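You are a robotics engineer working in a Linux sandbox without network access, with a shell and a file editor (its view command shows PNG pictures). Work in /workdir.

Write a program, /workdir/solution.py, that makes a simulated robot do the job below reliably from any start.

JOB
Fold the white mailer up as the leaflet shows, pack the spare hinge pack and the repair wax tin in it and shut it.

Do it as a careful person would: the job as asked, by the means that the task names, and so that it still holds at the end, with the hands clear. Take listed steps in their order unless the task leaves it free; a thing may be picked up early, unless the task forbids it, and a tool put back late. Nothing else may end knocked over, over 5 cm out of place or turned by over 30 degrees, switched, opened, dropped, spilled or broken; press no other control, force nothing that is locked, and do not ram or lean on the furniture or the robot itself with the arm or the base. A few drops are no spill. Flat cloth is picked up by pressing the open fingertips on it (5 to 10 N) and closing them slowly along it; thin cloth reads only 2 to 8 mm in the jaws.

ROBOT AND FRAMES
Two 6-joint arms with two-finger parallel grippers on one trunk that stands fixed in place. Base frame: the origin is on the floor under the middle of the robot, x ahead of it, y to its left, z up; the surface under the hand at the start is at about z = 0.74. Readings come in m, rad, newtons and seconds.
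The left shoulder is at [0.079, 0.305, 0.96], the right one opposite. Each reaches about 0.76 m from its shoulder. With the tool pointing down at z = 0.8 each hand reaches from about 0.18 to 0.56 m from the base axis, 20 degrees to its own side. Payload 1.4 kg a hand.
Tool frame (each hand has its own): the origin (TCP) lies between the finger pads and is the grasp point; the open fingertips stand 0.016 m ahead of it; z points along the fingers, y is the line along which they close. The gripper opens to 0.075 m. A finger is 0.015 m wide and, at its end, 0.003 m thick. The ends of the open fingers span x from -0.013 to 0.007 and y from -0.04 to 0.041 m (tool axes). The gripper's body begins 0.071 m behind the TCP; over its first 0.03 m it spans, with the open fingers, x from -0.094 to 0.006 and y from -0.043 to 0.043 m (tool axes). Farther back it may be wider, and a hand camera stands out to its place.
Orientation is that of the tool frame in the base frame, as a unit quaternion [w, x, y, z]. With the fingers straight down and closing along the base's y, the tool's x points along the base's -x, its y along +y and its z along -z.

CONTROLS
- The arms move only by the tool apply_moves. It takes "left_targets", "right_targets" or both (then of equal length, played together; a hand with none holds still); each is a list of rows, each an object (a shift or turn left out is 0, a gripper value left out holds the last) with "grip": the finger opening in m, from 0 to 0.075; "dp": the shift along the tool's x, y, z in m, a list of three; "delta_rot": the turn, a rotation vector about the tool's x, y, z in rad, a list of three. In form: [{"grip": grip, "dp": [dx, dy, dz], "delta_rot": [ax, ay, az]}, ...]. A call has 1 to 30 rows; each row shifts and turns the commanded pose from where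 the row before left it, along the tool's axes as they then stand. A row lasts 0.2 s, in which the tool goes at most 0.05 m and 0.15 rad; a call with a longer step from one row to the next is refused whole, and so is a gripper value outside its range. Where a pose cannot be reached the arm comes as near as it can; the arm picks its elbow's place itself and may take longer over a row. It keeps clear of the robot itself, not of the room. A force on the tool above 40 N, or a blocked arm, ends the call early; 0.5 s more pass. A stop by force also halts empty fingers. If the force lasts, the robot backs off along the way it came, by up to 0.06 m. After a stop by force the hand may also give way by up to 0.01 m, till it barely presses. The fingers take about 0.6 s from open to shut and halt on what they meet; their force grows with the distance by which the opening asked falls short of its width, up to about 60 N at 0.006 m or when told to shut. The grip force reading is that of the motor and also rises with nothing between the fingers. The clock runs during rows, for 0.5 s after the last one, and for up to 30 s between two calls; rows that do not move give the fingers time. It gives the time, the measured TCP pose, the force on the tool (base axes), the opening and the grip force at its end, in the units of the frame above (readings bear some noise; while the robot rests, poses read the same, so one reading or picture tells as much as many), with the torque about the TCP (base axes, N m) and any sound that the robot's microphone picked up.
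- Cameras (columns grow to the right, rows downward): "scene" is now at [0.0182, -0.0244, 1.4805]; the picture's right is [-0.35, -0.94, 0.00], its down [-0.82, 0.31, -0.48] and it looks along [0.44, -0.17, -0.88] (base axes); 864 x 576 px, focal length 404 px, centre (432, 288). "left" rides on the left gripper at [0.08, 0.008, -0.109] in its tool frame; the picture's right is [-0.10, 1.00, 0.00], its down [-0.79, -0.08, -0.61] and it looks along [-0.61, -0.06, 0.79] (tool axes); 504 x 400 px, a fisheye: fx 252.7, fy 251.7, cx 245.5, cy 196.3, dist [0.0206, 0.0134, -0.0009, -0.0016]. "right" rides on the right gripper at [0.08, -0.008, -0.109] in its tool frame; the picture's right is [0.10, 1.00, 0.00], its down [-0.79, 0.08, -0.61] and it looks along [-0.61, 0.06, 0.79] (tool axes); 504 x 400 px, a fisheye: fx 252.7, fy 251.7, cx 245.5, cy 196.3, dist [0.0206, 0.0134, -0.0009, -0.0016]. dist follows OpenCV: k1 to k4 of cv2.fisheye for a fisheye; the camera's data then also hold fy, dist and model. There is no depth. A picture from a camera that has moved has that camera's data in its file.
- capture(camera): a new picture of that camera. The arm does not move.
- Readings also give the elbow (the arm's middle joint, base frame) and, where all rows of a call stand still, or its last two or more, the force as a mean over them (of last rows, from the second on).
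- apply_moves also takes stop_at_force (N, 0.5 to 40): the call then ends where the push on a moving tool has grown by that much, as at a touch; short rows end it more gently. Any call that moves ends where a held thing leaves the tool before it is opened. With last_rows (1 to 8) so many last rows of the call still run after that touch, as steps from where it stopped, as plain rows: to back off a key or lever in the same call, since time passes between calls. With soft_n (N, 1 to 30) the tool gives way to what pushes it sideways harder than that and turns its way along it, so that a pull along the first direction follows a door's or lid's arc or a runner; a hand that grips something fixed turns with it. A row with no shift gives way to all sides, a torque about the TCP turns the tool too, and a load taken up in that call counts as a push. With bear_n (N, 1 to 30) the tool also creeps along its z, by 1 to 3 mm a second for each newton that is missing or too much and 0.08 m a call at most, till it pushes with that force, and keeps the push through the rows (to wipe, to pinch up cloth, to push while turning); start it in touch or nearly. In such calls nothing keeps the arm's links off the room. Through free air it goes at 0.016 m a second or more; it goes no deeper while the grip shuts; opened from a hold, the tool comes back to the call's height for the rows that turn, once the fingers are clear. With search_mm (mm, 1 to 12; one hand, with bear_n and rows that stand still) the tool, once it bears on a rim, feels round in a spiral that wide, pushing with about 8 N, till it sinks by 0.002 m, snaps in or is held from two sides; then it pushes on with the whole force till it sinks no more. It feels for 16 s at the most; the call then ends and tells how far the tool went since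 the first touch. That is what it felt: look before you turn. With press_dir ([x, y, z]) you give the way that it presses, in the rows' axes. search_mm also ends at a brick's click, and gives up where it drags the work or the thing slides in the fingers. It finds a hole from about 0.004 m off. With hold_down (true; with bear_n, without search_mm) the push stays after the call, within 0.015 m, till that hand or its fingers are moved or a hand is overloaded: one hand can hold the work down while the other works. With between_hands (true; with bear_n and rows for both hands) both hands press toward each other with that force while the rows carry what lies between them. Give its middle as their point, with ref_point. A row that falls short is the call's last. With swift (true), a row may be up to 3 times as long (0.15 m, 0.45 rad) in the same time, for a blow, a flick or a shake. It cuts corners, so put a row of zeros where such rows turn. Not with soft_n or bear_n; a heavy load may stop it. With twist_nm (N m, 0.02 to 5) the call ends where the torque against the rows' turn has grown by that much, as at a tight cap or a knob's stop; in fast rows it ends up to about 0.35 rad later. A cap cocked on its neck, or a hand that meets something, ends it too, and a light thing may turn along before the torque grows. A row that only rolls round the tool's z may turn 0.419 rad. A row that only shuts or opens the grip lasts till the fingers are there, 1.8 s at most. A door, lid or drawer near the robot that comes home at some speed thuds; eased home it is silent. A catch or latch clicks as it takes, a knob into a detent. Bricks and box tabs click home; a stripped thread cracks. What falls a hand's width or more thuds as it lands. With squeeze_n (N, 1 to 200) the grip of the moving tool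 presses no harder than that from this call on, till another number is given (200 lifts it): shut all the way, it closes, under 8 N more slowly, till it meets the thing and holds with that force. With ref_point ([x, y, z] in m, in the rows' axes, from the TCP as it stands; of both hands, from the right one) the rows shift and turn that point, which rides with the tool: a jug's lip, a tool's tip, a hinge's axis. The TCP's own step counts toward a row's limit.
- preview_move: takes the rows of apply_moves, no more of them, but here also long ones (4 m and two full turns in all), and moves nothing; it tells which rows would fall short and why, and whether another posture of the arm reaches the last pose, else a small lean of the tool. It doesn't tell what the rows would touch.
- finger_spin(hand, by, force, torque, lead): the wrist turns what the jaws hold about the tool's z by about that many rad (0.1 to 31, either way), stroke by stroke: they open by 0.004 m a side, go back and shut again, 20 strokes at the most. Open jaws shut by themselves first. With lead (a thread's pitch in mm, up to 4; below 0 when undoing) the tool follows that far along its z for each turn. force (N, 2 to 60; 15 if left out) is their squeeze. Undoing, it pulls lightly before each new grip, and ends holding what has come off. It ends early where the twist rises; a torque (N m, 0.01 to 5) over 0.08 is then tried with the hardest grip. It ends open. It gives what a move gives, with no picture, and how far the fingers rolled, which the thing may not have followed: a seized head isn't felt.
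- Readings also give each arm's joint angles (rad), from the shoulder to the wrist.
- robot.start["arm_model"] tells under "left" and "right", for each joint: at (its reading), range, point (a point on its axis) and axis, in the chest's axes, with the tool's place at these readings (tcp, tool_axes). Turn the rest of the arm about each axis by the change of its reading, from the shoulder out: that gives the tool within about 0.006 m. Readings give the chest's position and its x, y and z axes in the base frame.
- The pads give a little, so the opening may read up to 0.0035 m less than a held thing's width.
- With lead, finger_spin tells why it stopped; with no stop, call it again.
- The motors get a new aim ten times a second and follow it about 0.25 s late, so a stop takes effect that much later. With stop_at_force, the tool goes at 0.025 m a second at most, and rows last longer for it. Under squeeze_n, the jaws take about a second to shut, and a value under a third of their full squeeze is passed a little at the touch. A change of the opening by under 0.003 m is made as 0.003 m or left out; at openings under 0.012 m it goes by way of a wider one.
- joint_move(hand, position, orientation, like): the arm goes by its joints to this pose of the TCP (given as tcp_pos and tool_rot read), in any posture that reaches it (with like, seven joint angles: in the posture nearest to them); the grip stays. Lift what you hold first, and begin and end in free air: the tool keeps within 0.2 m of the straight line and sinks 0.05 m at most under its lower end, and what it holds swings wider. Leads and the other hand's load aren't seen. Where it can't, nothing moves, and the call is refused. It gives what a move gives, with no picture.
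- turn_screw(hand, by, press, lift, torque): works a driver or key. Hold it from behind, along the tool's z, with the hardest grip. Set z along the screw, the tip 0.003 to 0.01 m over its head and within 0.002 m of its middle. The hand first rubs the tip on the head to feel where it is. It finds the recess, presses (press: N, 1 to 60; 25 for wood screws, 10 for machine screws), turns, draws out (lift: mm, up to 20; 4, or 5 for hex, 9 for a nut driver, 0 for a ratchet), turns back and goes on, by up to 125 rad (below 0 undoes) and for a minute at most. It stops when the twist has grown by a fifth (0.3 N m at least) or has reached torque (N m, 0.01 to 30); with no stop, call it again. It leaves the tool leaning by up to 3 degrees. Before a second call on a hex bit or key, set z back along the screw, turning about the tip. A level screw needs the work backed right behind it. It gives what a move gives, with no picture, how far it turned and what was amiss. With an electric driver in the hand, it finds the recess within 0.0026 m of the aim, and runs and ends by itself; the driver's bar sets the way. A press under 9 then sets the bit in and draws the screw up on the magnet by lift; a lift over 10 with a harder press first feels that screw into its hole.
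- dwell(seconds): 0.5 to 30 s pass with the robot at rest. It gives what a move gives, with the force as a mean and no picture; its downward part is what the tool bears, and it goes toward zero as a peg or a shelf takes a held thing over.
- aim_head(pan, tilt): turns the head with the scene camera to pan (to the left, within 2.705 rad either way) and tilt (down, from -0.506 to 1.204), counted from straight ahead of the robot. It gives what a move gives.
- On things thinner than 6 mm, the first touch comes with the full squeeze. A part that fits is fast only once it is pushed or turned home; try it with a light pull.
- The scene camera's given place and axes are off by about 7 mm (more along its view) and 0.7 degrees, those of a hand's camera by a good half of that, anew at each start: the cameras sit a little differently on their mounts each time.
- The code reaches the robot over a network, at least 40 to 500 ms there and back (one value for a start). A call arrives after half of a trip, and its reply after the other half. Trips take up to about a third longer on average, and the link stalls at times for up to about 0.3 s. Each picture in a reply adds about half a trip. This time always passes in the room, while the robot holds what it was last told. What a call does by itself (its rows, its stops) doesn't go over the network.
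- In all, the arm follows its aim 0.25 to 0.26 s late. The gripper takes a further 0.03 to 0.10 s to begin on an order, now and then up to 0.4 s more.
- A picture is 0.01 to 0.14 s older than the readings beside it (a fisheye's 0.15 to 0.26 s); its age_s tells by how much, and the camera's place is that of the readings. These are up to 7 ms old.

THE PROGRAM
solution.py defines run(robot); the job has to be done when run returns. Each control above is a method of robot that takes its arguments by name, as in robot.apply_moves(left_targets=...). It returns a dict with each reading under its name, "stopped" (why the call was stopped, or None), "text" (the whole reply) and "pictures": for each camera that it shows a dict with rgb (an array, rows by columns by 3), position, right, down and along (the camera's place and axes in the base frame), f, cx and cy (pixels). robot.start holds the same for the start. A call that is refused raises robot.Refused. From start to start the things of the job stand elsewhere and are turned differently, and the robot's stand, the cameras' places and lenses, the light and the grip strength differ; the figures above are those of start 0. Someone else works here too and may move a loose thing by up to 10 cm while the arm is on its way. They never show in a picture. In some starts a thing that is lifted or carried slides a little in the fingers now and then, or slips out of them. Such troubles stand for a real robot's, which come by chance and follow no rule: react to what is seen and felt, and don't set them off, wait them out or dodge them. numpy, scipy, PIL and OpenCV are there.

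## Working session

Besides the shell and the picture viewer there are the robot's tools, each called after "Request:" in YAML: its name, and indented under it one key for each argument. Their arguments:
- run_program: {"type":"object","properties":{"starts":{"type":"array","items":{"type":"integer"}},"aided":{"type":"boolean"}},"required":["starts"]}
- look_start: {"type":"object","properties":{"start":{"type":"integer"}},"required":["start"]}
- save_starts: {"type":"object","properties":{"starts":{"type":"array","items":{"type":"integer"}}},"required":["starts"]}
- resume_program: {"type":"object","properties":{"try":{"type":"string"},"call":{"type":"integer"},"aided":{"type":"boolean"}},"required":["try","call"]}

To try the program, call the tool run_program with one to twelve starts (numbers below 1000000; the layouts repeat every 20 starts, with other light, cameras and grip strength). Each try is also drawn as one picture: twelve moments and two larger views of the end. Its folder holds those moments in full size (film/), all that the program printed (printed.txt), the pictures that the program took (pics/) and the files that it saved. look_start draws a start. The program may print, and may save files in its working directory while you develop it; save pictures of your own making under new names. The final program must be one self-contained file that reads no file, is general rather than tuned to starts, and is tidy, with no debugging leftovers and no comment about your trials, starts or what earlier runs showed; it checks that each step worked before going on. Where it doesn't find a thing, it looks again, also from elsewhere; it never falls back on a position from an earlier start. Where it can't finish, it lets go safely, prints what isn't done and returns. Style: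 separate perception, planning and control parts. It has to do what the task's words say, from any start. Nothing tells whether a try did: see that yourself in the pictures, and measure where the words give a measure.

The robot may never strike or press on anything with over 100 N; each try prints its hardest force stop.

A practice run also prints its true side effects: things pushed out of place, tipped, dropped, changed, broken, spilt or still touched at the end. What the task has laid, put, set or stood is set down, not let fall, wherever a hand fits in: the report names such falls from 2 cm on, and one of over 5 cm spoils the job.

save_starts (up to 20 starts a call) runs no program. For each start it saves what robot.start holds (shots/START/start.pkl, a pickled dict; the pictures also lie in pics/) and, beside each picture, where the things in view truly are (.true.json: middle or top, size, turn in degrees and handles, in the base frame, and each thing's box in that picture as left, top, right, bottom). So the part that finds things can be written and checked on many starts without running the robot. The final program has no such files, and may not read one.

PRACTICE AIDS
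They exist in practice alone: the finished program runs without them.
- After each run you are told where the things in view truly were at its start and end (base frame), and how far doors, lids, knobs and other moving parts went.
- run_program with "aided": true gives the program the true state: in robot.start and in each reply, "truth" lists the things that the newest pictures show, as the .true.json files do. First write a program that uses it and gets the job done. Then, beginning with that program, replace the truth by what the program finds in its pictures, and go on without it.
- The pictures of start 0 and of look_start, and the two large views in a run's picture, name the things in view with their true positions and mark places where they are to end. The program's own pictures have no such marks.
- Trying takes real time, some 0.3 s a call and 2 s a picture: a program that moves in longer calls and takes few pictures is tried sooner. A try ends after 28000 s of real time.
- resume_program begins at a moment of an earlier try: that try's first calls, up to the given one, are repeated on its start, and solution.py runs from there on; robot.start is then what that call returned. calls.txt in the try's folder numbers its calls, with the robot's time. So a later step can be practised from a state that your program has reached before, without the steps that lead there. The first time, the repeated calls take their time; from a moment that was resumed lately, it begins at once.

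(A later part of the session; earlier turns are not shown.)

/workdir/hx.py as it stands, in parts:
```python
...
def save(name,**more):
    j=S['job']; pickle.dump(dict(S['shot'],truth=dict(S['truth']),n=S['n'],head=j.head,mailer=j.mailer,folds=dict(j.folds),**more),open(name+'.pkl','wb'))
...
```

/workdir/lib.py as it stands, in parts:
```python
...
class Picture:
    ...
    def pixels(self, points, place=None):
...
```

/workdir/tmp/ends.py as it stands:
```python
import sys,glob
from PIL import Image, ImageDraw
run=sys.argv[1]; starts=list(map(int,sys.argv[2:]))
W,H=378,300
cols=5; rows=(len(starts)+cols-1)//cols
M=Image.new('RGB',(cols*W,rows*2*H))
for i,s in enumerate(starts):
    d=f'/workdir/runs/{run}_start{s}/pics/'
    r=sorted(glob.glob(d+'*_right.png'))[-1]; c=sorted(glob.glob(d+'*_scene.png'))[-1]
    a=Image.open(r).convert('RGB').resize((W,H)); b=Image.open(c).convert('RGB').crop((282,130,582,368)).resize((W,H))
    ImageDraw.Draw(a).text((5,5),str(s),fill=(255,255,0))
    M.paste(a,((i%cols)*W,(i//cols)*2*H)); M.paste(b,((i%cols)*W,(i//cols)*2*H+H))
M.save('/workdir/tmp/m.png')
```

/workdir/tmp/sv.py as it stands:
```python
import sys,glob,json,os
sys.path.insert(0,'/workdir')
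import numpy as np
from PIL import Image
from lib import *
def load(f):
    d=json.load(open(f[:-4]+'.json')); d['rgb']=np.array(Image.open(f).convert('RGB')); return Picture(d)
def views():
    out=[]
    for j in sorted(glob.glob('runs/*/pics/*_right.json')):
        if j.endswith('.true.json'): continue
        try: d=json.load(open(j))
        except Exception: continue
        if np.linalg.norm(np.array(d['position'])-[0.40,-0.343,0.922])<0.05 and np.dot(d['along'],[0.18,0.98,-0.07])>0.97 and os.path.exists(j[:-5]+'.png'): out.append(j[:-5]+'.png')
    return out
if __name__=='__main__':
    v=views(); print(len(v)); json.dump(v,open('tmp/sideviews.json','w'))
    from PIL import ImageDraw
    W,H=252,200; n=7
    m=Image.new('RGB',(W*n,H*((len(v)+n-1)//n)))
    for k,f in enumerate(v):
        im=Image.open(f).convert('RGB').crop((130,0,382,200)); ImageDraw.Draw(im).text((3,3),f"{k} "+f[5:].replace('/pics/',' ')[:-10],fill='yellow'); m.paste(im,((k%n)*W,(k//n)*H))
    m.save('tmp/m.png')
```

View /workdir/tmp/m.png

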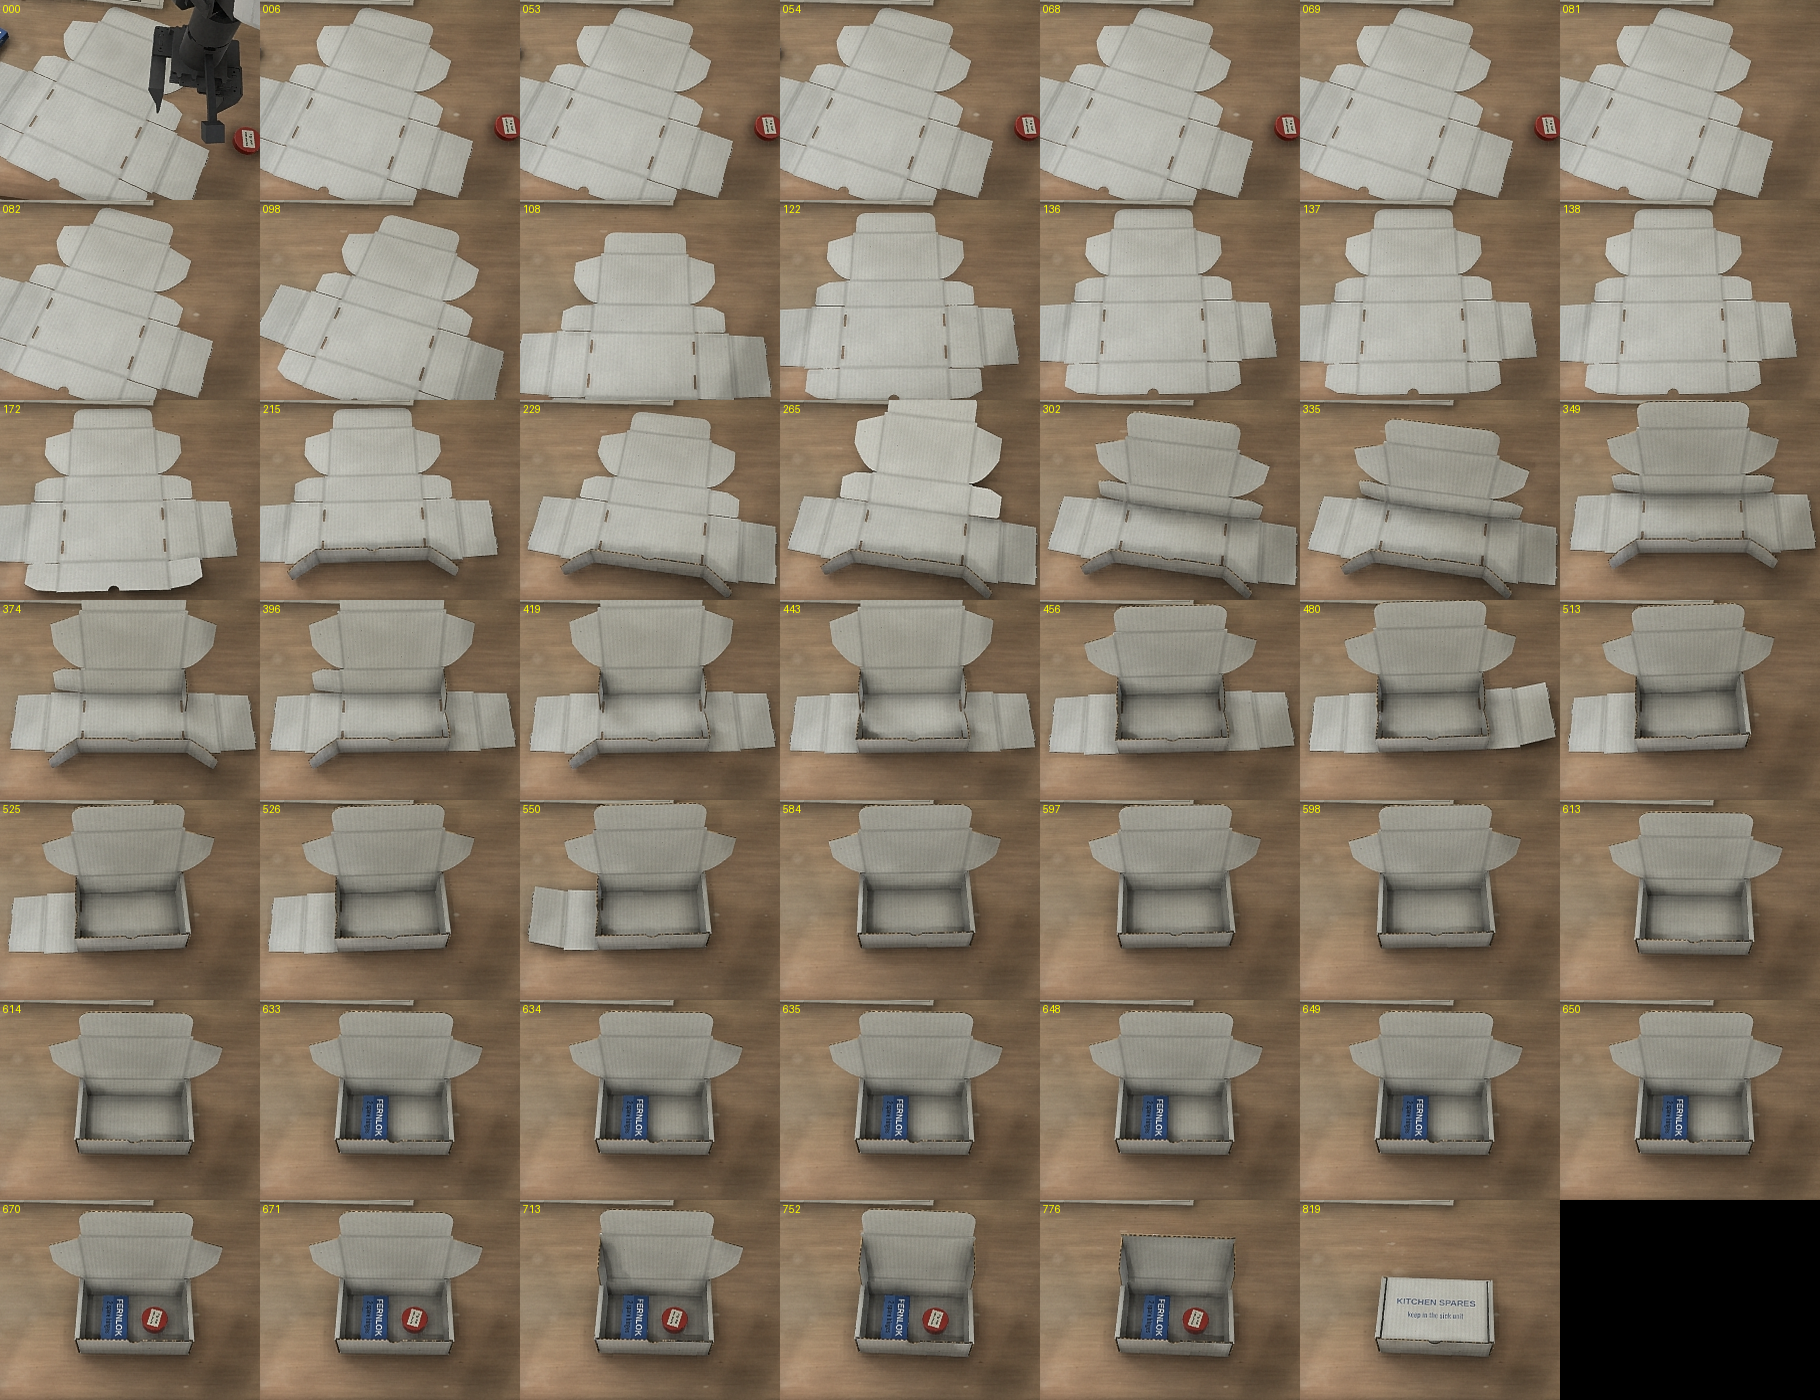

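```bash
cd /workdir && cat > tmp/inside.py <<'E'
import sys,glob,os
import numpy as np
from PIL import Image, ImageDraw
sys.path.insert(0,'/workdir/tmp')
from sv import load
run=sys.argv[1]; starts=list(map(int,sys.argv[2:]))
W,H=340,262;n=5
m=Image.new('RGB',(W*n,H*((len(starts)+n-1)//n)))
for k,s in enumerate(starts):
    fs=sorted(glob.glob(f'runs/{run}_start{s}/pics/*_scene.png'),key=lambda f:int(os.path.basename(f).split('_')[0]))
    f=fs[-2]
    p=load(f); c=p.pixels(np.array([0.42,0,0.77])); q=p.focal[0]/404
    im=Image.fromarray(p.rgb).crop((c[0]-130*q,c[1]-100*q,c[0]+130*q,c[1]+100*q)).resize((W,H),Image.LANCZOS)
    ImageDraw.Draw(im).text((3,3),f'{s} '+os.path.basename(f)[:-10],fill='yellow'); m.paste(im,((k%n)*W,(k//n)*H))
m.save('tmp/m.png')
E
python tmp/inside.py 106 120 121 122 123 124 125 126 127 128 129; sed -n 630,655p runs/106_start123/calls.txt | cut -c1-220; ls runs/106_start123/pics | awk -F_ '$1>=633 && $1<=655' | grep png
```

```text
630 1276.3 s apply_moves
631 1279.1 s apply_moves
632 1283.8 s apply_moves
633 1285.6 s apply_moves
634 1286.6 s apply_moves
635 1287.6 s apply_moves
636 1288.7 s apply_moves
637 1290.1 s apply_moves
638 1291.0 s apply_moves
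639 1292.2 s apply_moves
640 1293.8 s apply_moves
641 1294.7 s apply_moves
642 1296.1 s apply_moves
643 1297.1 s apply_moves
644 1298.4 s apply_moves
645 1299.8 s apply_moves
646 1301.0 s apply_moves
647 1302.2 s apply_moves
648 1303.3 s apply_moves
649 1304.3 s apply_moves
650 1305.4 s apply_moves
651 1306.6 s apply_moves
652 1307.8 s apply_moves
653 1308.9 s apply_moves
654 1310.7 s apply_moves
655 1313.3 s apply_moves
633_scene.png
634_scene.png
635_scene.png
637_right.png
648_scene.png
649_scene.png
650_scene.png
652_right.png
```

View /workdir/tmp/m.png

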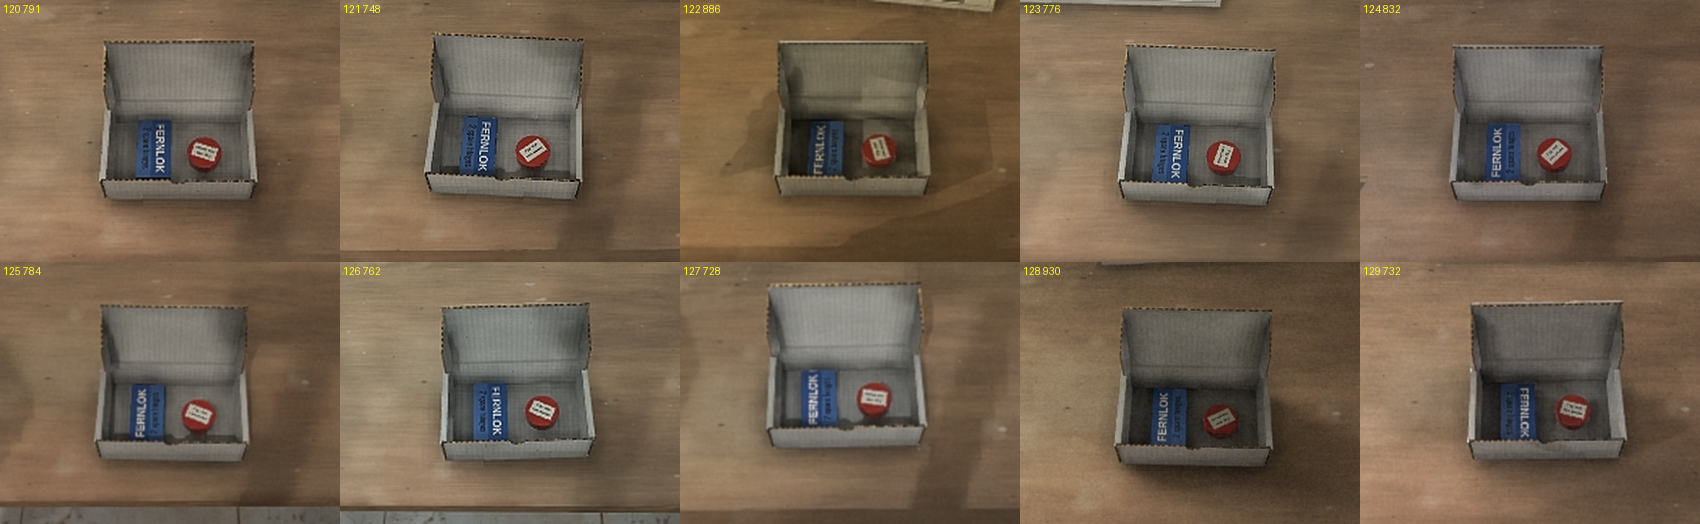

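```bash
cd /workdir && wc solution.py && grep -n -i "start[0-9]\|trial\|debug\|truth\|earlier run\|TODO\|open(\|pickle\|imwrite\|\.save(" solution.py | head -20; grep -n "print(" solution.py; python -m pyflakes solution.py 2>/dev/null | head
```

```text
 1890 10671 87997 solution.py
1514:                print(f"on the way back, {trouble}")
1525:                print(f"on the way back, {trouble}")
1534:            print(trouble)
1888:            print(f"Not done, from {name} on: {trouble}")
1890:    print("The mailer is folded, packed and shut.")
```

Request:
run_program:
  starts: [130,131,132,133,134,135,136,137,138,139]

```text
start 130: the program ran to its end; ended at 1815 s after 773 calls; force stops 0; side effects: none; picture: runs/107_start130/film.png
truly, at the start (base frame, m): white mailer middle [0.377, -0.113, 0.741], turned -81.0 degrees; spare hinge pack middle [0.267, 0.236, 0.75], turned -94.0 degrees; white mailer inside top [0.381, -0.112, 0.743], turned -81.0 degrees; repair wax tin middle [0.395, -0.543, 0.749], turned -162.0 degrees; white mailer left front ear middle [0.259, 0.005, 0.741], turned to -0.0 degrees (shut 90.0, open 0.0); white mailer left outer wall middle [0.354, 0.026, 0.741], turned to 0.0 degrees (shut 90.0, open 0.0); white mailer left wall top middle [0.349, 0.062, 0.741], turned to 0.0 degrees (shut 90.0, open 0.0); white mailer left inner wall middle [0.343, 0.097, 0.741], turned to 0.0 degrees (shut 90.0, open 0.0); white mailer front wall middle [0.279, -0.129, 0.741], turned to 0.0 degrees (shut 90.0, open 0.0); white mailer right front ear middle [0.302, -0.262, 0.741], turned to -0.0 degrees (shut 90.0, open 0.0); white mailer right outer wall middle [0.399, -0.252, 0.741], turned to 0.0 degrees (shut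 90.0, open 0.0); white mailer left back ear middle [0.452, 0.036, 0.741], turned to 0.0 degrees (shut 90.0, open 0.0); white mailer right wall top middle [0.405, -0.288, 0.741], turned to 0.0 degrees (shut 90.0, open 0.0); white mailer right inner wall middle [0.411, -0.322, 0.741], turned to 0.0 degrees (shut 90.0, open 0.0); white mailer back wall middle [0.475, -0.097, 0.741], turned to -0.0 degrees (shut 90.0, open 0.0); white mailer right back ear middle [0.495, -0.231, 0.741], turned to 0.0 degrees (shut 90.0, open 0.0)
truly, at the end (base frame, m): spare hinge pack middle [0.408, 0.037, 0.753], turned 0.0 degrees
truly, parts that move: white mailer left front ear turns from 90 (shut) to 0 (open) degrees: -0 at the start, -69.1 to 170.6 on the way, 89.6 at the end; white mailer left outer wall turns from 90 (shut) to 0 (open) degrees: 0 at the start, -0.1 to 90.4 on the way, 89.6 at the end; white mailer left wall top turns from 90 (shut) to 0 (open) degrees: 0 at the start, -0.4 to 99.4 on the way, 94.3 at the end; white mailer left inner wall turns from 90 (shut) to 0 (open) degrees: 0 at the start, 0 to 101.5 on the way, 85.1 at the end; white mailer front wall turns from 90 (shut) to 0 (open) degrees: 0 at the start, 0 to 158.2 on the way, 89.3 at the end; white mailer right front ear turns from 90 (shut) to 0 (open) degrees: -0 at the start, -69.1 to 170.4 on the way, 89.6 at the end; white mailer right outer wall turns from 90 (shut) to 0 (open) degrees: 0 at the start, -5.5 to 90.4 on the way, 89.6 at the end; white mailer left back ear turns from 90 (shut) to 0 (open) degrees: 0 at the start, -30.2 to 172 on the way, 89.6 at the end
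The mailer is folded, packed and shut.

start 131: the program ran to its end; ended at 1537 s after 747 calls; force stops 0; side effects: none; picture: runs/107_start131/film.png
truly, at the start (base frame, m): white mailer middle [0.395, 0.06, 0.741], turned -97.0 degrees; spare hinge pack middle [0.352, 0.373, 0.75], turned -128.0 degrees; white mailer inside top [0.399, 0.06, 0.743], turned -97.0 degrees; repair wax tin middle [0.491, -0.223, 0.749], turned -63.0 degrees; white mailer left front ear middle [0.315, 0.207, 0.741], turned to -0.0 degrees (shut 90.0, open 0.0); white mailer left wall top middle [0.418, 0.236, 0.741], turned to 0.0 degrees (shut 90.0, open 0.0); white mailer left inner wall middle [0.422, 0.271, 0.741], turned to 0.0 degrees (shut 90.0, open 0.0); white mailer left outer wall middle [0.413, 0.2, 0.741], turned to 0.0 degrees (shut 90.0, open 0.0); white mailer left back ear middle [0.509, 0.181, 0.741], turned to 0.0 degrees (shut 90.0, open 0.0); white mailer front wall middle [0.297, 0.073, 0.741], turned to 0.0 degrees (shut 90.0, open 0.0); white mailer back wall middle [0.493, 0.048, 0.741], turned to -0.0 degrees (shut 90.0, open 0.0); white mailer left lid wing middle [0.606, 0.155, 0.741], turned to 0.0 degrees (shut 90.0, open 0.0); white mailer right inner wall middle [0.367, -0.15, 0.741], turned to 0.0 degrees (shut 90.0, open 0.0); white mailer right front ear middle [0.28, -0.061, 0.741], turned to -0.0 degrees (shut 90.0, open 0.0); white mailer lid middle [0.589, 0.035, 0.741], turned to -0.0 degrees (shut 90.0, open 0.0); white mailer right outer wall middle [0.376, -0.079, 0.741], turned to 0.0 degrees (shut 90.0, open 0.0)
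truly, at the end (base frame, m): white mailer middle [0.389, -0.015, 0.741], turned -91.0 degrees; spare hinge pack middle [0.393, 0.026, 0.753], turned -180.0 degrees; white mailer right wall top middle [0.387, -0.12, 0.807], turned to 90.0 degrees (shut 90.0, open 0.0); white mailer right outer wall middle [0.387, -0.123, 0.774], turned to 89.6 degrees (shut 90.0, open 0.0)
truly, parts that move: white mailer left front ear turns from 90 (shut) to 0 (open) degrees: -0 at the start, -55.6 to 171.7 on the way, 89.6 at the end; white mailer left wall top turns from 90 (shut) to 0 (open) degrees: 0 at the start, -0.4 to 98.9 on the way, 94.1 at the end; white mailer left inner wall turns from 90 (shut) to 0 (open) degrees: 0 at the start, 0 to 103.6 on the way, 85.2 at the end; white mailer left outer wall turns from 90 (shut) to 0 (open) degrees: 0 at the start, -0.3 to 90.4 on the way, 89.6 at the end; white mailer left back ear turns from 90 (shut) to 0 (open) degrees: 0 at the start, -26.6 to 172 on the way, 89.6 at the end; white mailer front wall turns from 90 (shut) to 0 (open) degrees: 0 at the start, 0 to 154.8 on the way, 89.5 at the end; white mailer back wall turns from 90 (shut) to 0 (open) degrees: -0 at the start, -0 to 148.4 on the way, 90.7 at the end; white mailer left lid wing turns from 90 (shut) to 0 (open) degrees: 0 at the start, 0 to 168.7 on the way, 89.1 at the end
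the right hand is held back by 13 mm
The mailer is folded, packed and shut.

start 132: the program ran to its end; ended at 1632 s after 808 calls; force stops 0; side effects: none; picture: runs/107_start132/film.png
truly, at the start (base frame, m): white mailer middle [0.355, 0.054, 0.741], turned -63.0 degrees; spare hinge pack middle [0.229, 0.362, 0.75], turned 115.0 degrees; white mailer inside top [0.358, 0.056, 0.743], turned -63.0 degrees; repair wax tin middle [0.442, -0.303, 0.749], turned 129.0 degrees; white mailer right front ear middle [0.33, -0.111, 0.741], turned to -0.0 degrees (shut 90.0, open 0.0); white mailer right outer wall middle [0.419, -0.072, 0.741], turned to 0.0 degrees (shut 90.0, open 0.0); white mailer left wall top middle [0.274, 0.211, 0.741], turned to 0.0 degrees (shut 90.0, open 0.0); white mailer right wall top middle [0.436, -0.104, 0.741], turned to 0.0 degrees (shut 90.0, open 0.0); white mailer left back ear middle [0.38, 0.218, 0.741], turned to 0.0 degrees (shut 90.0, open 0.0); white mailer front wall middle [0.267, 0.008, 0.741], turned to 0.0 degrees (shut 90.0, open 0.0); white mailer left inner wall middle [0.258, 0.242, 0.741], turned to 0.0 degrees (shut 90.0, open 0.0); white mailer left outer wall middle [0.29, 0.179, 0.741], turned to 0.0 degrees (shut 90.0, open 0.0); white mailer right inner wall middle [0.452, -0.135, 0.741], turned to 0.0 degrees (shut 90.0, open 0.0); white mailer left lid wing middle [0.475, 0.252, 0.741], turned to 0.0 degrees (shut 90.0, open 0.0); white mailer left front ear middle [0.206, 0.129, 0.741], turned to -0.0 degrees (shut 90.0, open 0.0); white mailer right back ear middle [0.503, -0.021, 0.741], turned to 0.0 degrees (shut 90.0, open 0.0)
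truly, at the end (base frame, m): white mailer middle [0.395, -0.008, 0.741], turned -87.0 degrees; spare hinge pack middle [0.396, 0.036, 0.753], turned -177.0 degrees; white mailer right wall top middle [0.4, -0.113, 0.807], turned to 89.1 degrees (shut 90.0, open 0.0)
truly, parts that move: white mailer right front ear turns from 90 (shut) to 0 (open) degrees: -0 at the start, -68.8 to 170.7 on the way, 89.6 at the end; white mailer right outer wall turns from 90 (shut) to 0 (open) degrees: 0 at the start, -6.9 to 90.4 on the way, 89.6 at the end; white mailer left wall top turns from 90 (shut) to 0 (open) degrees: 0 at the start, -0.4 to 99.5 on the way, 94.2 at the end; white mailer right wall top turns from 90 (shut) to 0 (open) degrees: 0 at the start, 0 to 99.2 on the way, 89.1 at the end; white mailer left back ear turns from 90 (shut) to 0 (open) degrees: 0 at the start, -26 to 172 on the way, 89.6 at the end; white mailer front wall turns from 90 (shut) to 0 (open) degrees: 0 at the start, 0 to 158.5 on the way, 89.3 at the end; white mailer left inner wall turns from 90 (shut) to 0 (open) degrees: 0 at the start, 0 to 102.7 on the way, 85.1 at the end; white mailer left outer wall turns from 90 (shut) to 0 (open) degrees: 0 at the start, -0.5 to 90.4 on the way, 89.6 at the end
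the right hand's jaws stand at 0.0 mm
the left hand can't reach [0.453 0.051 0.871]
The mailer is folded, packed and shut.

start 133: the program ran to its end; ended at 2117 s after 851 calls; force stops 0; side effects: none; picture: runs/107_start133/film.png
truly, at the start (base frame, m): white mailer middle [0.469, -0.043, 0.741], turned 52.0 degrees; spare hinge pack middle [0.49, 0.465, 0.75], turned 46.0 degrees; white mailer inside top [0.466, -0.04, 0.743], turned 52.0 degrees; repair wax tin middle [0.55, -0.351, 0.749], turned -79.0 degrees; white mailer left back ear middle [0.309, -0.089, 0.741], turned to 0.0 degrees (shut 90.0, open 0.0); white mailer left wall top middle [0.36, -0.182, 0.741], turned to 0.0 degrees (shut 90.0, open 0.0); white mailer left outer wall middle [0.382, -0.154, 0.741], turned to 0.0 degrees (shut 90.0, open 0.0); white mailer left inner wall middle [0.338, -0.21, 0.741], turned to 0.0 degrees (shut 90.0, open 0.0); white mailer left lid wing middle [0.239, -0.016, 0.741], turned to 0.0 degrees (shut 90.0, open 0.0); white mailer back wall middle [0.391, 0.018, 0.741], turned to -0.0 degrees (shut 90.0, open 0.0); white mailer left front ear middle [0.463, -0.209, 0.741], turned to -0.0 degrees (shut 90.0, open 0.0); white mailer lid middle [0.314, 0.078, 0.741], turned to -0.0 degrees (shut 90.0, open 0.0); white mailer front wall middle [0.547, -0.104, 0.741], turned to 0.0 degrees (shut 90.0, open 0.0); white mailer tuck flap middle [0.241, 0.136, 0.741], turned to -0.0 degrees (shut 90.0, open 0.0); white mailer right back ear middle [0.475, 0.124, 0.741], turned to 0.0 degrees (shut 90.0, open 0.0); white mailer right lid wing middle [0.388, 0.175, 0.741], turned to 0.0 degrees (shut 90.0, open 0.0)
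truly, at the end (base frame, m): white mailer middle [0.389, 0.001, 0.741], turned -89.0 degrees; spare hinge pack middle [0.389, 0.038, 0.753], turned 1.0 degrees
truly, parts that move: white mailer left back ear turns from 90 (shut) to 0 (open) degrees: 0 at the start, -24.3 to 171.2 on the way, 89.6 at the end; white mailer left wall top turns from 90 (shut) to 0 (open) degrees: 0 at the start, -0.4 to 98.9 on the way, 94.2 at the end; white mailer left outer wall turns from 90 (shut) to 0 (open) degrees: 0 at the start, -0.8 to 90.4 on the way, 89.6 at the end; white mailer left inner wall turns from 90 (shut) to 0 (open) degrees: 0 at the start, -0.1 to 101.7 on the way, 85.2 at the end; white mailer left lid wing turns from 90 (shut) to 0 (open) degrees: 0 at the start, 0 to 168.8 on the way, 91.5 at the end; white mailer back wall turns from 90 (shut) to 0 (open) degrees: -0 at the start, -0 to 147.2 on the way, 90.8 at the end; white mailer left front ear turns from 90 (shut) to 0 (open) degrees: -0 at the start, -71.1 to 172 on the way, 89.6 at the end; white mailer lid turns from 90 (shut) to 0 (open) degrees: -0 at the start, -4.2 to 91.2 on the way, 91.2 at the end
the right hand's jaws stand at 0.0 mm
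The mailer is folded, packed and shut.

start 134: the program ran to its end; ended at 1797 s after 873 calls; force stops 0; side effects: none; picture: runs/107_start134/film.png
truly, at the start (base frame, m): white mailer middle [0.422, -0.21, 0.741], turned 33.0 degrees; spare hinge pack middle [0.293, 0.168, 0.75], turned 178.0 degrees; white mailer inside top [0.42, -0.207, 0.743], turned 33.0 degrees; repair wax tin middle [0.321, -0.449, 0.749], turned 129.0 degrees; white mailer tuck flap middle [0.265, 0.034, 0.741], turned to -0.0 degrees (shut 90.0, open 0.0); white mailer lid middle [0.316, -0.045, 0.741], turned to 0.0 degrees (shut 90.0, open 0.0); white mailer left outer wall middle [0.303, -0.286, 0.741], turned to 0.0 degrees (shut 90.0, open 0.0); white mailer left wall top middle [0.273, -0.306, 0.741], turned to 0.0 degrees (shut 90.0, open 0.0); white mailer left lid wing middle [0.213, -0.109, 0.741], turned to 0.0 degrees (shut 90.0, open 0.0); white mailer left inner wall middle [0.243, -0.325, 0.741], turned to 0.0 degrees (shut 90.0, open 0.0); white mailer left back ear middle [0.256, -0.201, 0.741], turned to 0.0 degrees (shut 90.0, open 0.0); white mailer left front ear middle [0.361, -0.365, 0.741], turned to -0.0 degrees (shut 90.0, open 0.0); white mailer back wall middle [0.368, -0.127, 0.741], turned to -0.0 degrees (shut 90.0, open 0.0); white mailer right lid wing middle [0.417, 0.022, 0.741], turned to 0.0 degrees (shut 90.0, open 0.0); white mailer front wall middle [0.475, -0.293, 0.741], turned to 0.0 degrees (shut 90.0, open 0.0); white mailer right back ear middle [0.483, -0.055, 0.741], turned to 0.0 degrees (shut 90.0, open 0.0)
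truly, at the end (base frame, m): white mailer middle [0.395, -0.006, 0.741], turned -90.0 degrees; spare hinge pack middle [0.397, 0.034, 0.753], turned 180.0 degrees; white mailer right wall top middle [0.396, -0.111, 0.807], turned to 90.3 degrees (shut 90.0, open 0.0)
truly, parts that move: white mailer tuck flap turns from 90 (shut) to 0 (open) degrees: -0 at the start, -0.4 to 115.8 on the way, 88.2 at the end; white mailer lid turns from 90 (shut) to 0 (open) degrees: 0 at the start, -3.4 to 91.4 on the way, 91.4 at the end; white mailer left outer wall turns from 90 (shut) to 0 (open) degrees: 0 at the start, -0.6 to 90.4 on the way, 89.6 at the end; white mailer left wall top turns from 90 (shut) to 0 (open) degrees: 0 at the start, -0.4 to 98.7 on the way, 93.7 at the end; white mailer left lid wing turns from 90 (shut) to 0 (open) degrees: 0 at the start, 0 to 167.4 on the way, 88.6 at the end; white mailer left inner wall turns from 90 (shut) to 0 (open) degrees: 0 at the start, 0 to 107.4 on the way, 86.1 at the end; white mailer left back ear turns from 90 (shut) to 0 (open) degrees: 0 at the start, -27.2 to 172 on the way, 89.6 at the end; white mailer left front ear turns from 90 (shut) to 0 (open) degrees: -0 at the start, -68 to 168.3 on the way, 89.6 at the end
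The mailer is folded, packed and shut.

start 135: the program ran to its end; ended at 1673 s after 811 calls; force stops 0; side effects: none; picture: runs/107_start135/film.png
truly, at the start (base frame, m): white mailer middle [0.412, -0.143, 0.741], turned -120.0 degrees; spare hinge pack middle [0.57, 0.234, 0.75], turned -9.0 degrees; white mailer inside top [0.415, -0.145, 0.743], turned -120.0 degrees; repair wax tin middle [0.539, -0.463, 0.749], turned 162.0 degrees; white mailer right inner wall middle [0.306, -0.326, 0.741], turned to 0.0 degrees (shut 90.0, open 0.0); white mailer right wall top middle [0.324, -0.296, 0.741], turned to 0.0 degrees (shut 90.0, open 0.0); white mailer right outer wall middle [0.342, -0.265, 0.741], turned to 0.0 degrees (shut 90.0, open 0.0); white mailer right back ear middle [0.429, -0.308, 0.741], turned to 0.0 degrees (shut 90.0, open 0.0); white mailer right front ear middle [0.26, -0.211, 0.741], turned to -0.0 degrees (shut 90.0, open 0.0); white mailer right lid wing middle [0.523, -0.347, 0.741], turned to 0.0 degrees (shut 90.0, open 0.0)
truly, at the end (base frame, m): white mailer middle [0.386, -0.011, 0.741], turned -87.0 degrees; spare hinge pack middle [0.389, 0.03, 0.753], turned 2.0 degrees; white mailer right wall top middle [0.391, -0.116, 0.807], turned to 90.0 degrees (shut 90.0, open 0.0); white mailer right outer wall middle [0.391, -0.119, 0.774], turned to 89.6 degrees (shut 90.0, open 0.0); white mailer right inner wall middle [0.391, -0.112, 0.774], turned to 89.4 degrees (shut 90.0, open 0.0); white mailer right lid wing middle [0.39, -0.108, 0.78], turned to 89.4 degrees (shut 90.0, open 0.0)
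truly, parts that move: white mailer right inner wall turns from 90 (shut) to 0 (open) degrees: 0 at the start, 0 to 108.6 on the way, 89.4 at the end; white mailer right wall top turns from 90 (shut) to 0 (open) degrees: 0 at the start, 0 to 98.7 on the way, 90 at the end; white mailer right outer wall turns from 90 (shut) to 0 (open) degrees: 0 at the start, -6.5 to 90.4 on the way, 89.6 at the end; white mailer right back ear turns from 90 (shut) to 0 (open) degrees: 0 at the start, -29.6 to 167.8 on the way, 89.6 at the end; white mailer right front ear turns from 90 (shut) to 0 (open) degrees: -0 at the start, -59.4 to 170.4 on the way, 89.6 at the end; white mailer right lid wing turns from 90 (shut) to 0 (open) degrees: 0 at the start, 0 to 167.7 on the way, 89.4 at the end; white mailer front wall turns from 90 (shut) to 0 (open) degrees: 0 at the start, 0 to 156 on the way, 89.3 at the end; white mailer back wall turns from 90 (shut) to 0 (open) degrees: -0 at the start, -0 to 148.9 on the way, 90.9 at the end
The mailer is folded, packed and shut.

start 136: the program ran to its end; ended at 1745 s after 859 calls; force stops 0; side effects: none; picture: runs/107_start136/film.png
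truly, at the start (base frame, m): white mailer middle [0.445, -0.268, 0.741], turned 9.0 degrees; spare hinge pack middle [0.372, 0.167, 0.75], turned 140.0 degrees; white mailer inside top [0.444, -0.264, 0.743], turned 9.0 degrees; repair wax tin middle [0.437, -0.516, 0.749], turned 80.0 degrees; white mailer left lid wing middle [0.293, -0.093, 0.741], turned to 0.0 degrees (shut 90.0, open 0.0); white mailer tuck flap middle [0.398, 0.018, 0.741], turned to -0.0 degrees (shut 90.0, open 0.0); white mailer lid middle [0.413, -0.075, 0.741], turned to 0.0 degrees (shut 90.0, open 0.0); white mailer left back ear middle [0.296, -0.194, 0.741], turned to 0.0 degrees (shut 90.0, open 0.0); white mailer back wall middle [0.429, -0.171, 0.741], turned to -0.0 degrees (shut 90.0, open 0.0); white mailer right lid wing middle [0.533, -0.054, 0.741], turned to 0.0 degrees (shut 90.0, open 0.0); white mailer left front ear middle [0.328, -0.387, 0.741], turned to -0.0 degrees (shut 90.0, open 0.0); white mailer left outer wall middle [0.306, -0.291, 0.741], turned to 0.0 degrees (shut 90.0, open 0.0); white mailer left inner wall middle [0.236, -0.303, 0.741], turned to 0.0 degrees (shut 90.0, open 0.0); white mailer left wall top middle [0.27, -0.297, 0.741], turned to 0.0 degrees (shut 90.0, open 0.0); white mailer right back ear middle [0.562, -0.15, 0.741], turned to 0.0 degrees (shut 90.0, open 0.0); white mailer front wall middle [0.461, -0.366, 0.741], turned to 0.0 degrees (shut 90.0, open 0.0)
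truly, at the end (base frame, m): white mailer middle [0.396, 0.001, 0.741], turned -89.0 degrees; spare hinge pack middle [0.4, 0.041, 0.753], turned -180.0 degrees
truly, parts that move: white mailer left lid wing turns from 90 (shut) to 0 (open) degrees: 0 at the start, 0 to 169.5 on the way, 89.1 at the end; white mailer tuck flap turns from 90 (shut) to 0 (open) degrees: -0 at the start, -0.2 to 118.5 on the way, 88.6 at the end; white mailer lid turns from 90 (shut) to 0 (open) degrees: 0 at the start, -3 to 91.1 on the way, 91 at the end; white mailer left back ear turns from 90 (shut) to 0 (open) degrees: 0 at the start, -28 to 172 on the way, 89.6 at the end; white mailer back wall turns from 90 (shut) to 0 (open) degrees: -0 at the start, -0 to 149 on the way, 91 at the end; white mailer right lid wing turns from 90 (shut) to 0 (open) degrees: 0 at the start, 0 to 170.1 on the way, 89.3 at the end; white mailer left front ear turns from 90 (shut) to 0 (open) degrees: -0 at the start, -60.4 to 170.6 on the way, 89.6 at the end; white mailer left outer wall turns from 90 (shut) to 0 (open) degrees: 0 at the start, -0.1 to 90.4 on the way, 89.6 at the end
The mailer is folded, packed and shut.

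start 137: the program ran to its end; ended at 1704 s after 735 calls; force stops 0; side effects: none; picture: runs/107_start137/film.png
truly, at the start (base frame, m): white mailer middle [0.276, -0.03, 0.741], turned -110.0 degrees; spare hinge pack middle [0.236, 0.277, 0.75], turned -169.0 degrees; white mailer inside top [0.28, -0.032, 0.743], turned -110.0 degrees; repair wax tin middle [0.329, -0.445, 0.749], turned -57.0 degrees; white mailer left outer wall middle [0.324, 0.102, 0.741], turned to 0.0 degrees (shut 90.0, open 0.0); white mailer right back ear middle [0.322, -0.191, 0.741], turned to 0.0 degrees (shut 90.0, open 0.0); white mailer left wall top middle [0.336, 0.136, 0.741], turned to 0.0 degrees (shut 90.0, open 0.0); white mailer left back ear middle [0.414, 0.063, 0.741], turned to 0.0 degrees (shut 90.0, open 0.0); white mailer left inner wall middle [0.348, 0.169, 0.741], turned to 0.0 degrees (shut 90.0, open 0.0); white mailer right lid wing middle [0.42, -0.212, 0.741], turned to 0.0 degrees (shut 90.0, open 0.0); white mailer left front ear middle [0.23, 0.13, 0.741], turned to -0.0 degrees (shut 90.0, open 0.0); white mailer right wall top middle [0.215, -0.197, 0.741], turned to 0.0 degrees (shut 90.0, open 0.0); white mailer right outer wall middle [0.228, -0.163, 0.741], turned to 0.0 degrees (shut 90.0, open 0.0); white mailer right inner wall middle [0.203, -0.23, 0.741], turned to 0.0 degrees (shut 90.0, open 0.0); white mailer back wall middle [0.369, -0.064, 0.741], turned to -0.0 degrees (shut 90.0, open 0.0); white mailer front wall middle [0.183, 0.003, 0.741], turned to 0.0 degrees (shut 90.0, open 0.0)
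truly, at the end (base frame, m): white mailer middle [0.392, -0.009, 0.741], turned -90.0 degrees; spare hinge pack middle [0.394, 0.03, 0.753], turned 180.0 degrees; white mailer right wall top middle [0.392, -0.114, 0.806], turned to 90.5 degrees (shut 90.0, open 0.0)
truly, parts that move: white mailer left outer wall turns from 90 (shut) to 0 (open) degrees: 0 at the start, -0.4 to 90.4 on the way, 89.6 at the end; white mailer right back ear turns from 90 (shut) to 0 (open) degrees: 0 at the start, -29.9 to 170.5 on the way, 89.6 at the end; white mailer left wall top turns from 90 (shut) to 0 (open) degrees: 0 at the start, -0.4 to 99.3 on the way, 93.6 at the end; white mailer left back ear turns from 90 (shut) to 0 (open) degrees: 0 at the start, -29 to 172 on the way, 89.6 at the end; white mailer left inner wall turns from 90 (shut) to 0 (open) degrees: 0 at the start, -0.1 to 102.5 on the way, 85.7 at the end; white mailer right lid wing turns from 90 (shut) to 0 (open) degrees: 0 at the start, 0 to 169.6 on the way, 90.8 at the end; white mailer left front ear turns from 90 (shut) to 0 (open) degrees: -0 at the start, -68.8 to 170.6 on the way, 89.6 at the end; white mailer right wall top turns from 90 (shut) to 0 (open) degrees: 0 at the start, 0 to 99 on the way, 90.5 at the end
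The mailer is folded, packed and shut.

start 138: the program ran to its end; ended at 1555 s after 746 calls; force stops 0; side effects: none; picture: runs/107_start138/film.png
truly, at the start (base frame, m): white mailer middle [0.373, -0.054, 0.741], turned -112.0 degrees; spare hinge pack middle [0.419, 0.353, 0.75], turned -174.0 degrees; white mailer inside top [0.377, -0.056, 0.743], turned -112.0 degrees; repair wax tin middle [0.286, -0.386, 0.749], turned 161.0 degrees; white mailer right outer wall middle [0.32, -0.185, 0.741], turned to 0.0 degrees (shut 90.0, open 0.0); white mailer right wall top middle [0.306, -0.218, 0.741], turned to 0.0 degrees (shut 90.0, open 0.0); white mailer right back ear middle [0.412, -0.216, 0.741], turned to 0.0 degrees (shut 90.0, open 0.0); white mailer right inner wall middle [0.293, -0.251, 0.741], turned to 0.0 degrees (shut 90.0, open 0.0); white mailer left front ear middle [0.334, 0.108, 0.741], turned to -0.0 degrees (shut 90.0, open 0.0); white mailer right front ear middle [0.231, -0.142, 0.741], turned to -0.0 degrees (shut 90.0, open 0.0); white mailer left outer wall middle [0.426, 0.076, 0.741], turned to 0.0 degrees (shut 90.0, open 0.0); white mailer back wall middle [0.465, -0.092, 0.741], turned to -0.0 degrees (shut 90.0, open 0.0); white mailer left wall top middle [0.44, 0.109, 0.741], turned to 0.0 degrees (shut 90.0, open 0.0); white mailer front wall middle [0.282, -0.017, 0.741], turned to 0.0 degrees (shut 90.0, open 0.0); white mailer right lid wing middle [0.51, -0.242, 0.741], turned to 0.0 degrees (shut 90.0, open 0.0); white mailer left inner wall middle [0.453, 0.142, 0.741], turned to 0.0 degrees (shut 90.0, open 0.0)
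truly, at the end (base frame, m): spare hinge pack middle [0.383, 0.041, 0.753], turned -177.0 degrees; white mailer left wall top middle [0.376, 0.11, 0.806], turned to 93.0 degrees (shut 90.0, open 0.0)
truly, parts that move: white mailer right outer wall turns from 90 (shut) to 0 (open) degrees: 0 at the start, -5.1 to 90.5 on the way, 89.6 at the end; white mailer right wall top turns from 90 (shut) to 0 (open) degrees: 0 at the start, 0 to 99.1 on the way, 88.9 at the end; white mailer right back ear turns from 90 (shut) to 0 (open) degrees: 0 at the start, -31.1 to 170.9 on the way, 89.6 at the end; white mailer right inner wall turns from 90 (shut) to 0 (open) degrees: 0 at the start, 0 to 112.1 on the way, 90.4 at the end; white mailer left front ear turns from 90 (shut) to 0 (open) degrees: -0 at the start, -70.2 to 170.7 on the way, 89.6 at the end; white mailer right front ear turns from 90 (shut) to 0 (open) degrees: -0 at the start, -70.2 to 171 on the way, 89.6 at the end; white mailer left outer wall turns from 90 (shut) to 0 (open) degrees: 0 at the start, -0.2 to 90.4 on the way, 89.6 at the end; white mailer back wall turns from 90 (shut) to 0 (open) degrees: -0 at the start, -0 to 149.3 on the way, 91 at the end
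The mailer is folded, packed and shut.

start 139: the program ran to its end; ended at 1862 s after 782 calls; force stops 0; side effects: none; picture: runs/107_start139/film.png
truly, at the start (base frame, m): white mailer middle [0.5, 0.026, 0.741], turned -152.0 degrees; spare hinge pack middle [0.38, 0.516, 0.75], turned -134.0 degrees; white mailer inside top [0.501, 0.023, 0.743], turned -152.0 degrees; repair wax tin middle [0.349, -0.179, 0.749], turned -159.0 degrees; white mailer right lid wing middle [0.484, -0.205, 0.741], turned to 0.0 degrees (shut 90.0, open 0.0); white mailer right back ear middle [0.425, -0.123, 0.741], turned to 0.0 degrees (shut 90.0, open 0.0); white mailer tuck flap middle [0.634, -0.231, 0.741], turned to -0.0 degrees (shut 90.0, open 0.0)
truly, at the end (base frame, m): white mailer middle [0.382, 0.001, 0.741], turned -91.0 degrees; spare hinge pack middle [0.386, 0.041, 0.753], turned 179.0 degrees; white mailer left wall top middle [0.384, 0.106, 0.806], turned to 93.7 degrees (shut 90.0, open 0.0); white mailer right wall top middle [0.38, -0.104, 0.807], turned to 89.1 degrees (shut 90.0, open 0.0)
truly, parts that move: white mailer right lid wing turns from 90 (shut) to 0 (open) degrees: 0 at the start, 0 to 168.4 on the way, 90.8 at the end; white mailer right back ear turns from 90 (shut) to 0 (open) degrees: 0 at the start, -28.6 to 165.6 on the way, 89.6 at the end; white mailer tuck flap turns from 90 (shut) to 0 (open) degrees: -0 at the start, -0 to 112.9 on the way, 88.2 at the end; white mailer right wall top turns from 90 (shut) to 0 (open) degrees: 0 at the start, 0 to 98.9 on the way, 89.1 at the end; white mailer right outer wall turns from 90 (shut) to 0 (open) degrees: 0 at the start, -5.4 to 90.4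 on the way, 89.6 at the end; white mailer right inner wall turns from 90 (shut) to 0 (open) degrees: 0 at the start, 0 to 111.7 on the way, 90.2 at the end; white mailer back wall turns from 90 (shut) to 0 (open) degrees: -0 at the start, -0 to 148.8 on the way, 90.7 at the end; white mailer lid turns from 90 (shut) to 0 (open) degrees: 0 at the start, -3.6 to 91.4 on the way, 91.4 at the end
The mailer is folded, packed and shut.
```

```bash
cd /workdir && python tmp/ends.py 107 130 131 132 133 134 135 136 137 138 139 && cp tmp/m.png tmp/ends107.png && python tmp/inside.py 107 130 131 132 133 134 135 136 137 138 139 && cp tmp/m.png tmp/inside107.png
```

```text
(no output)
```

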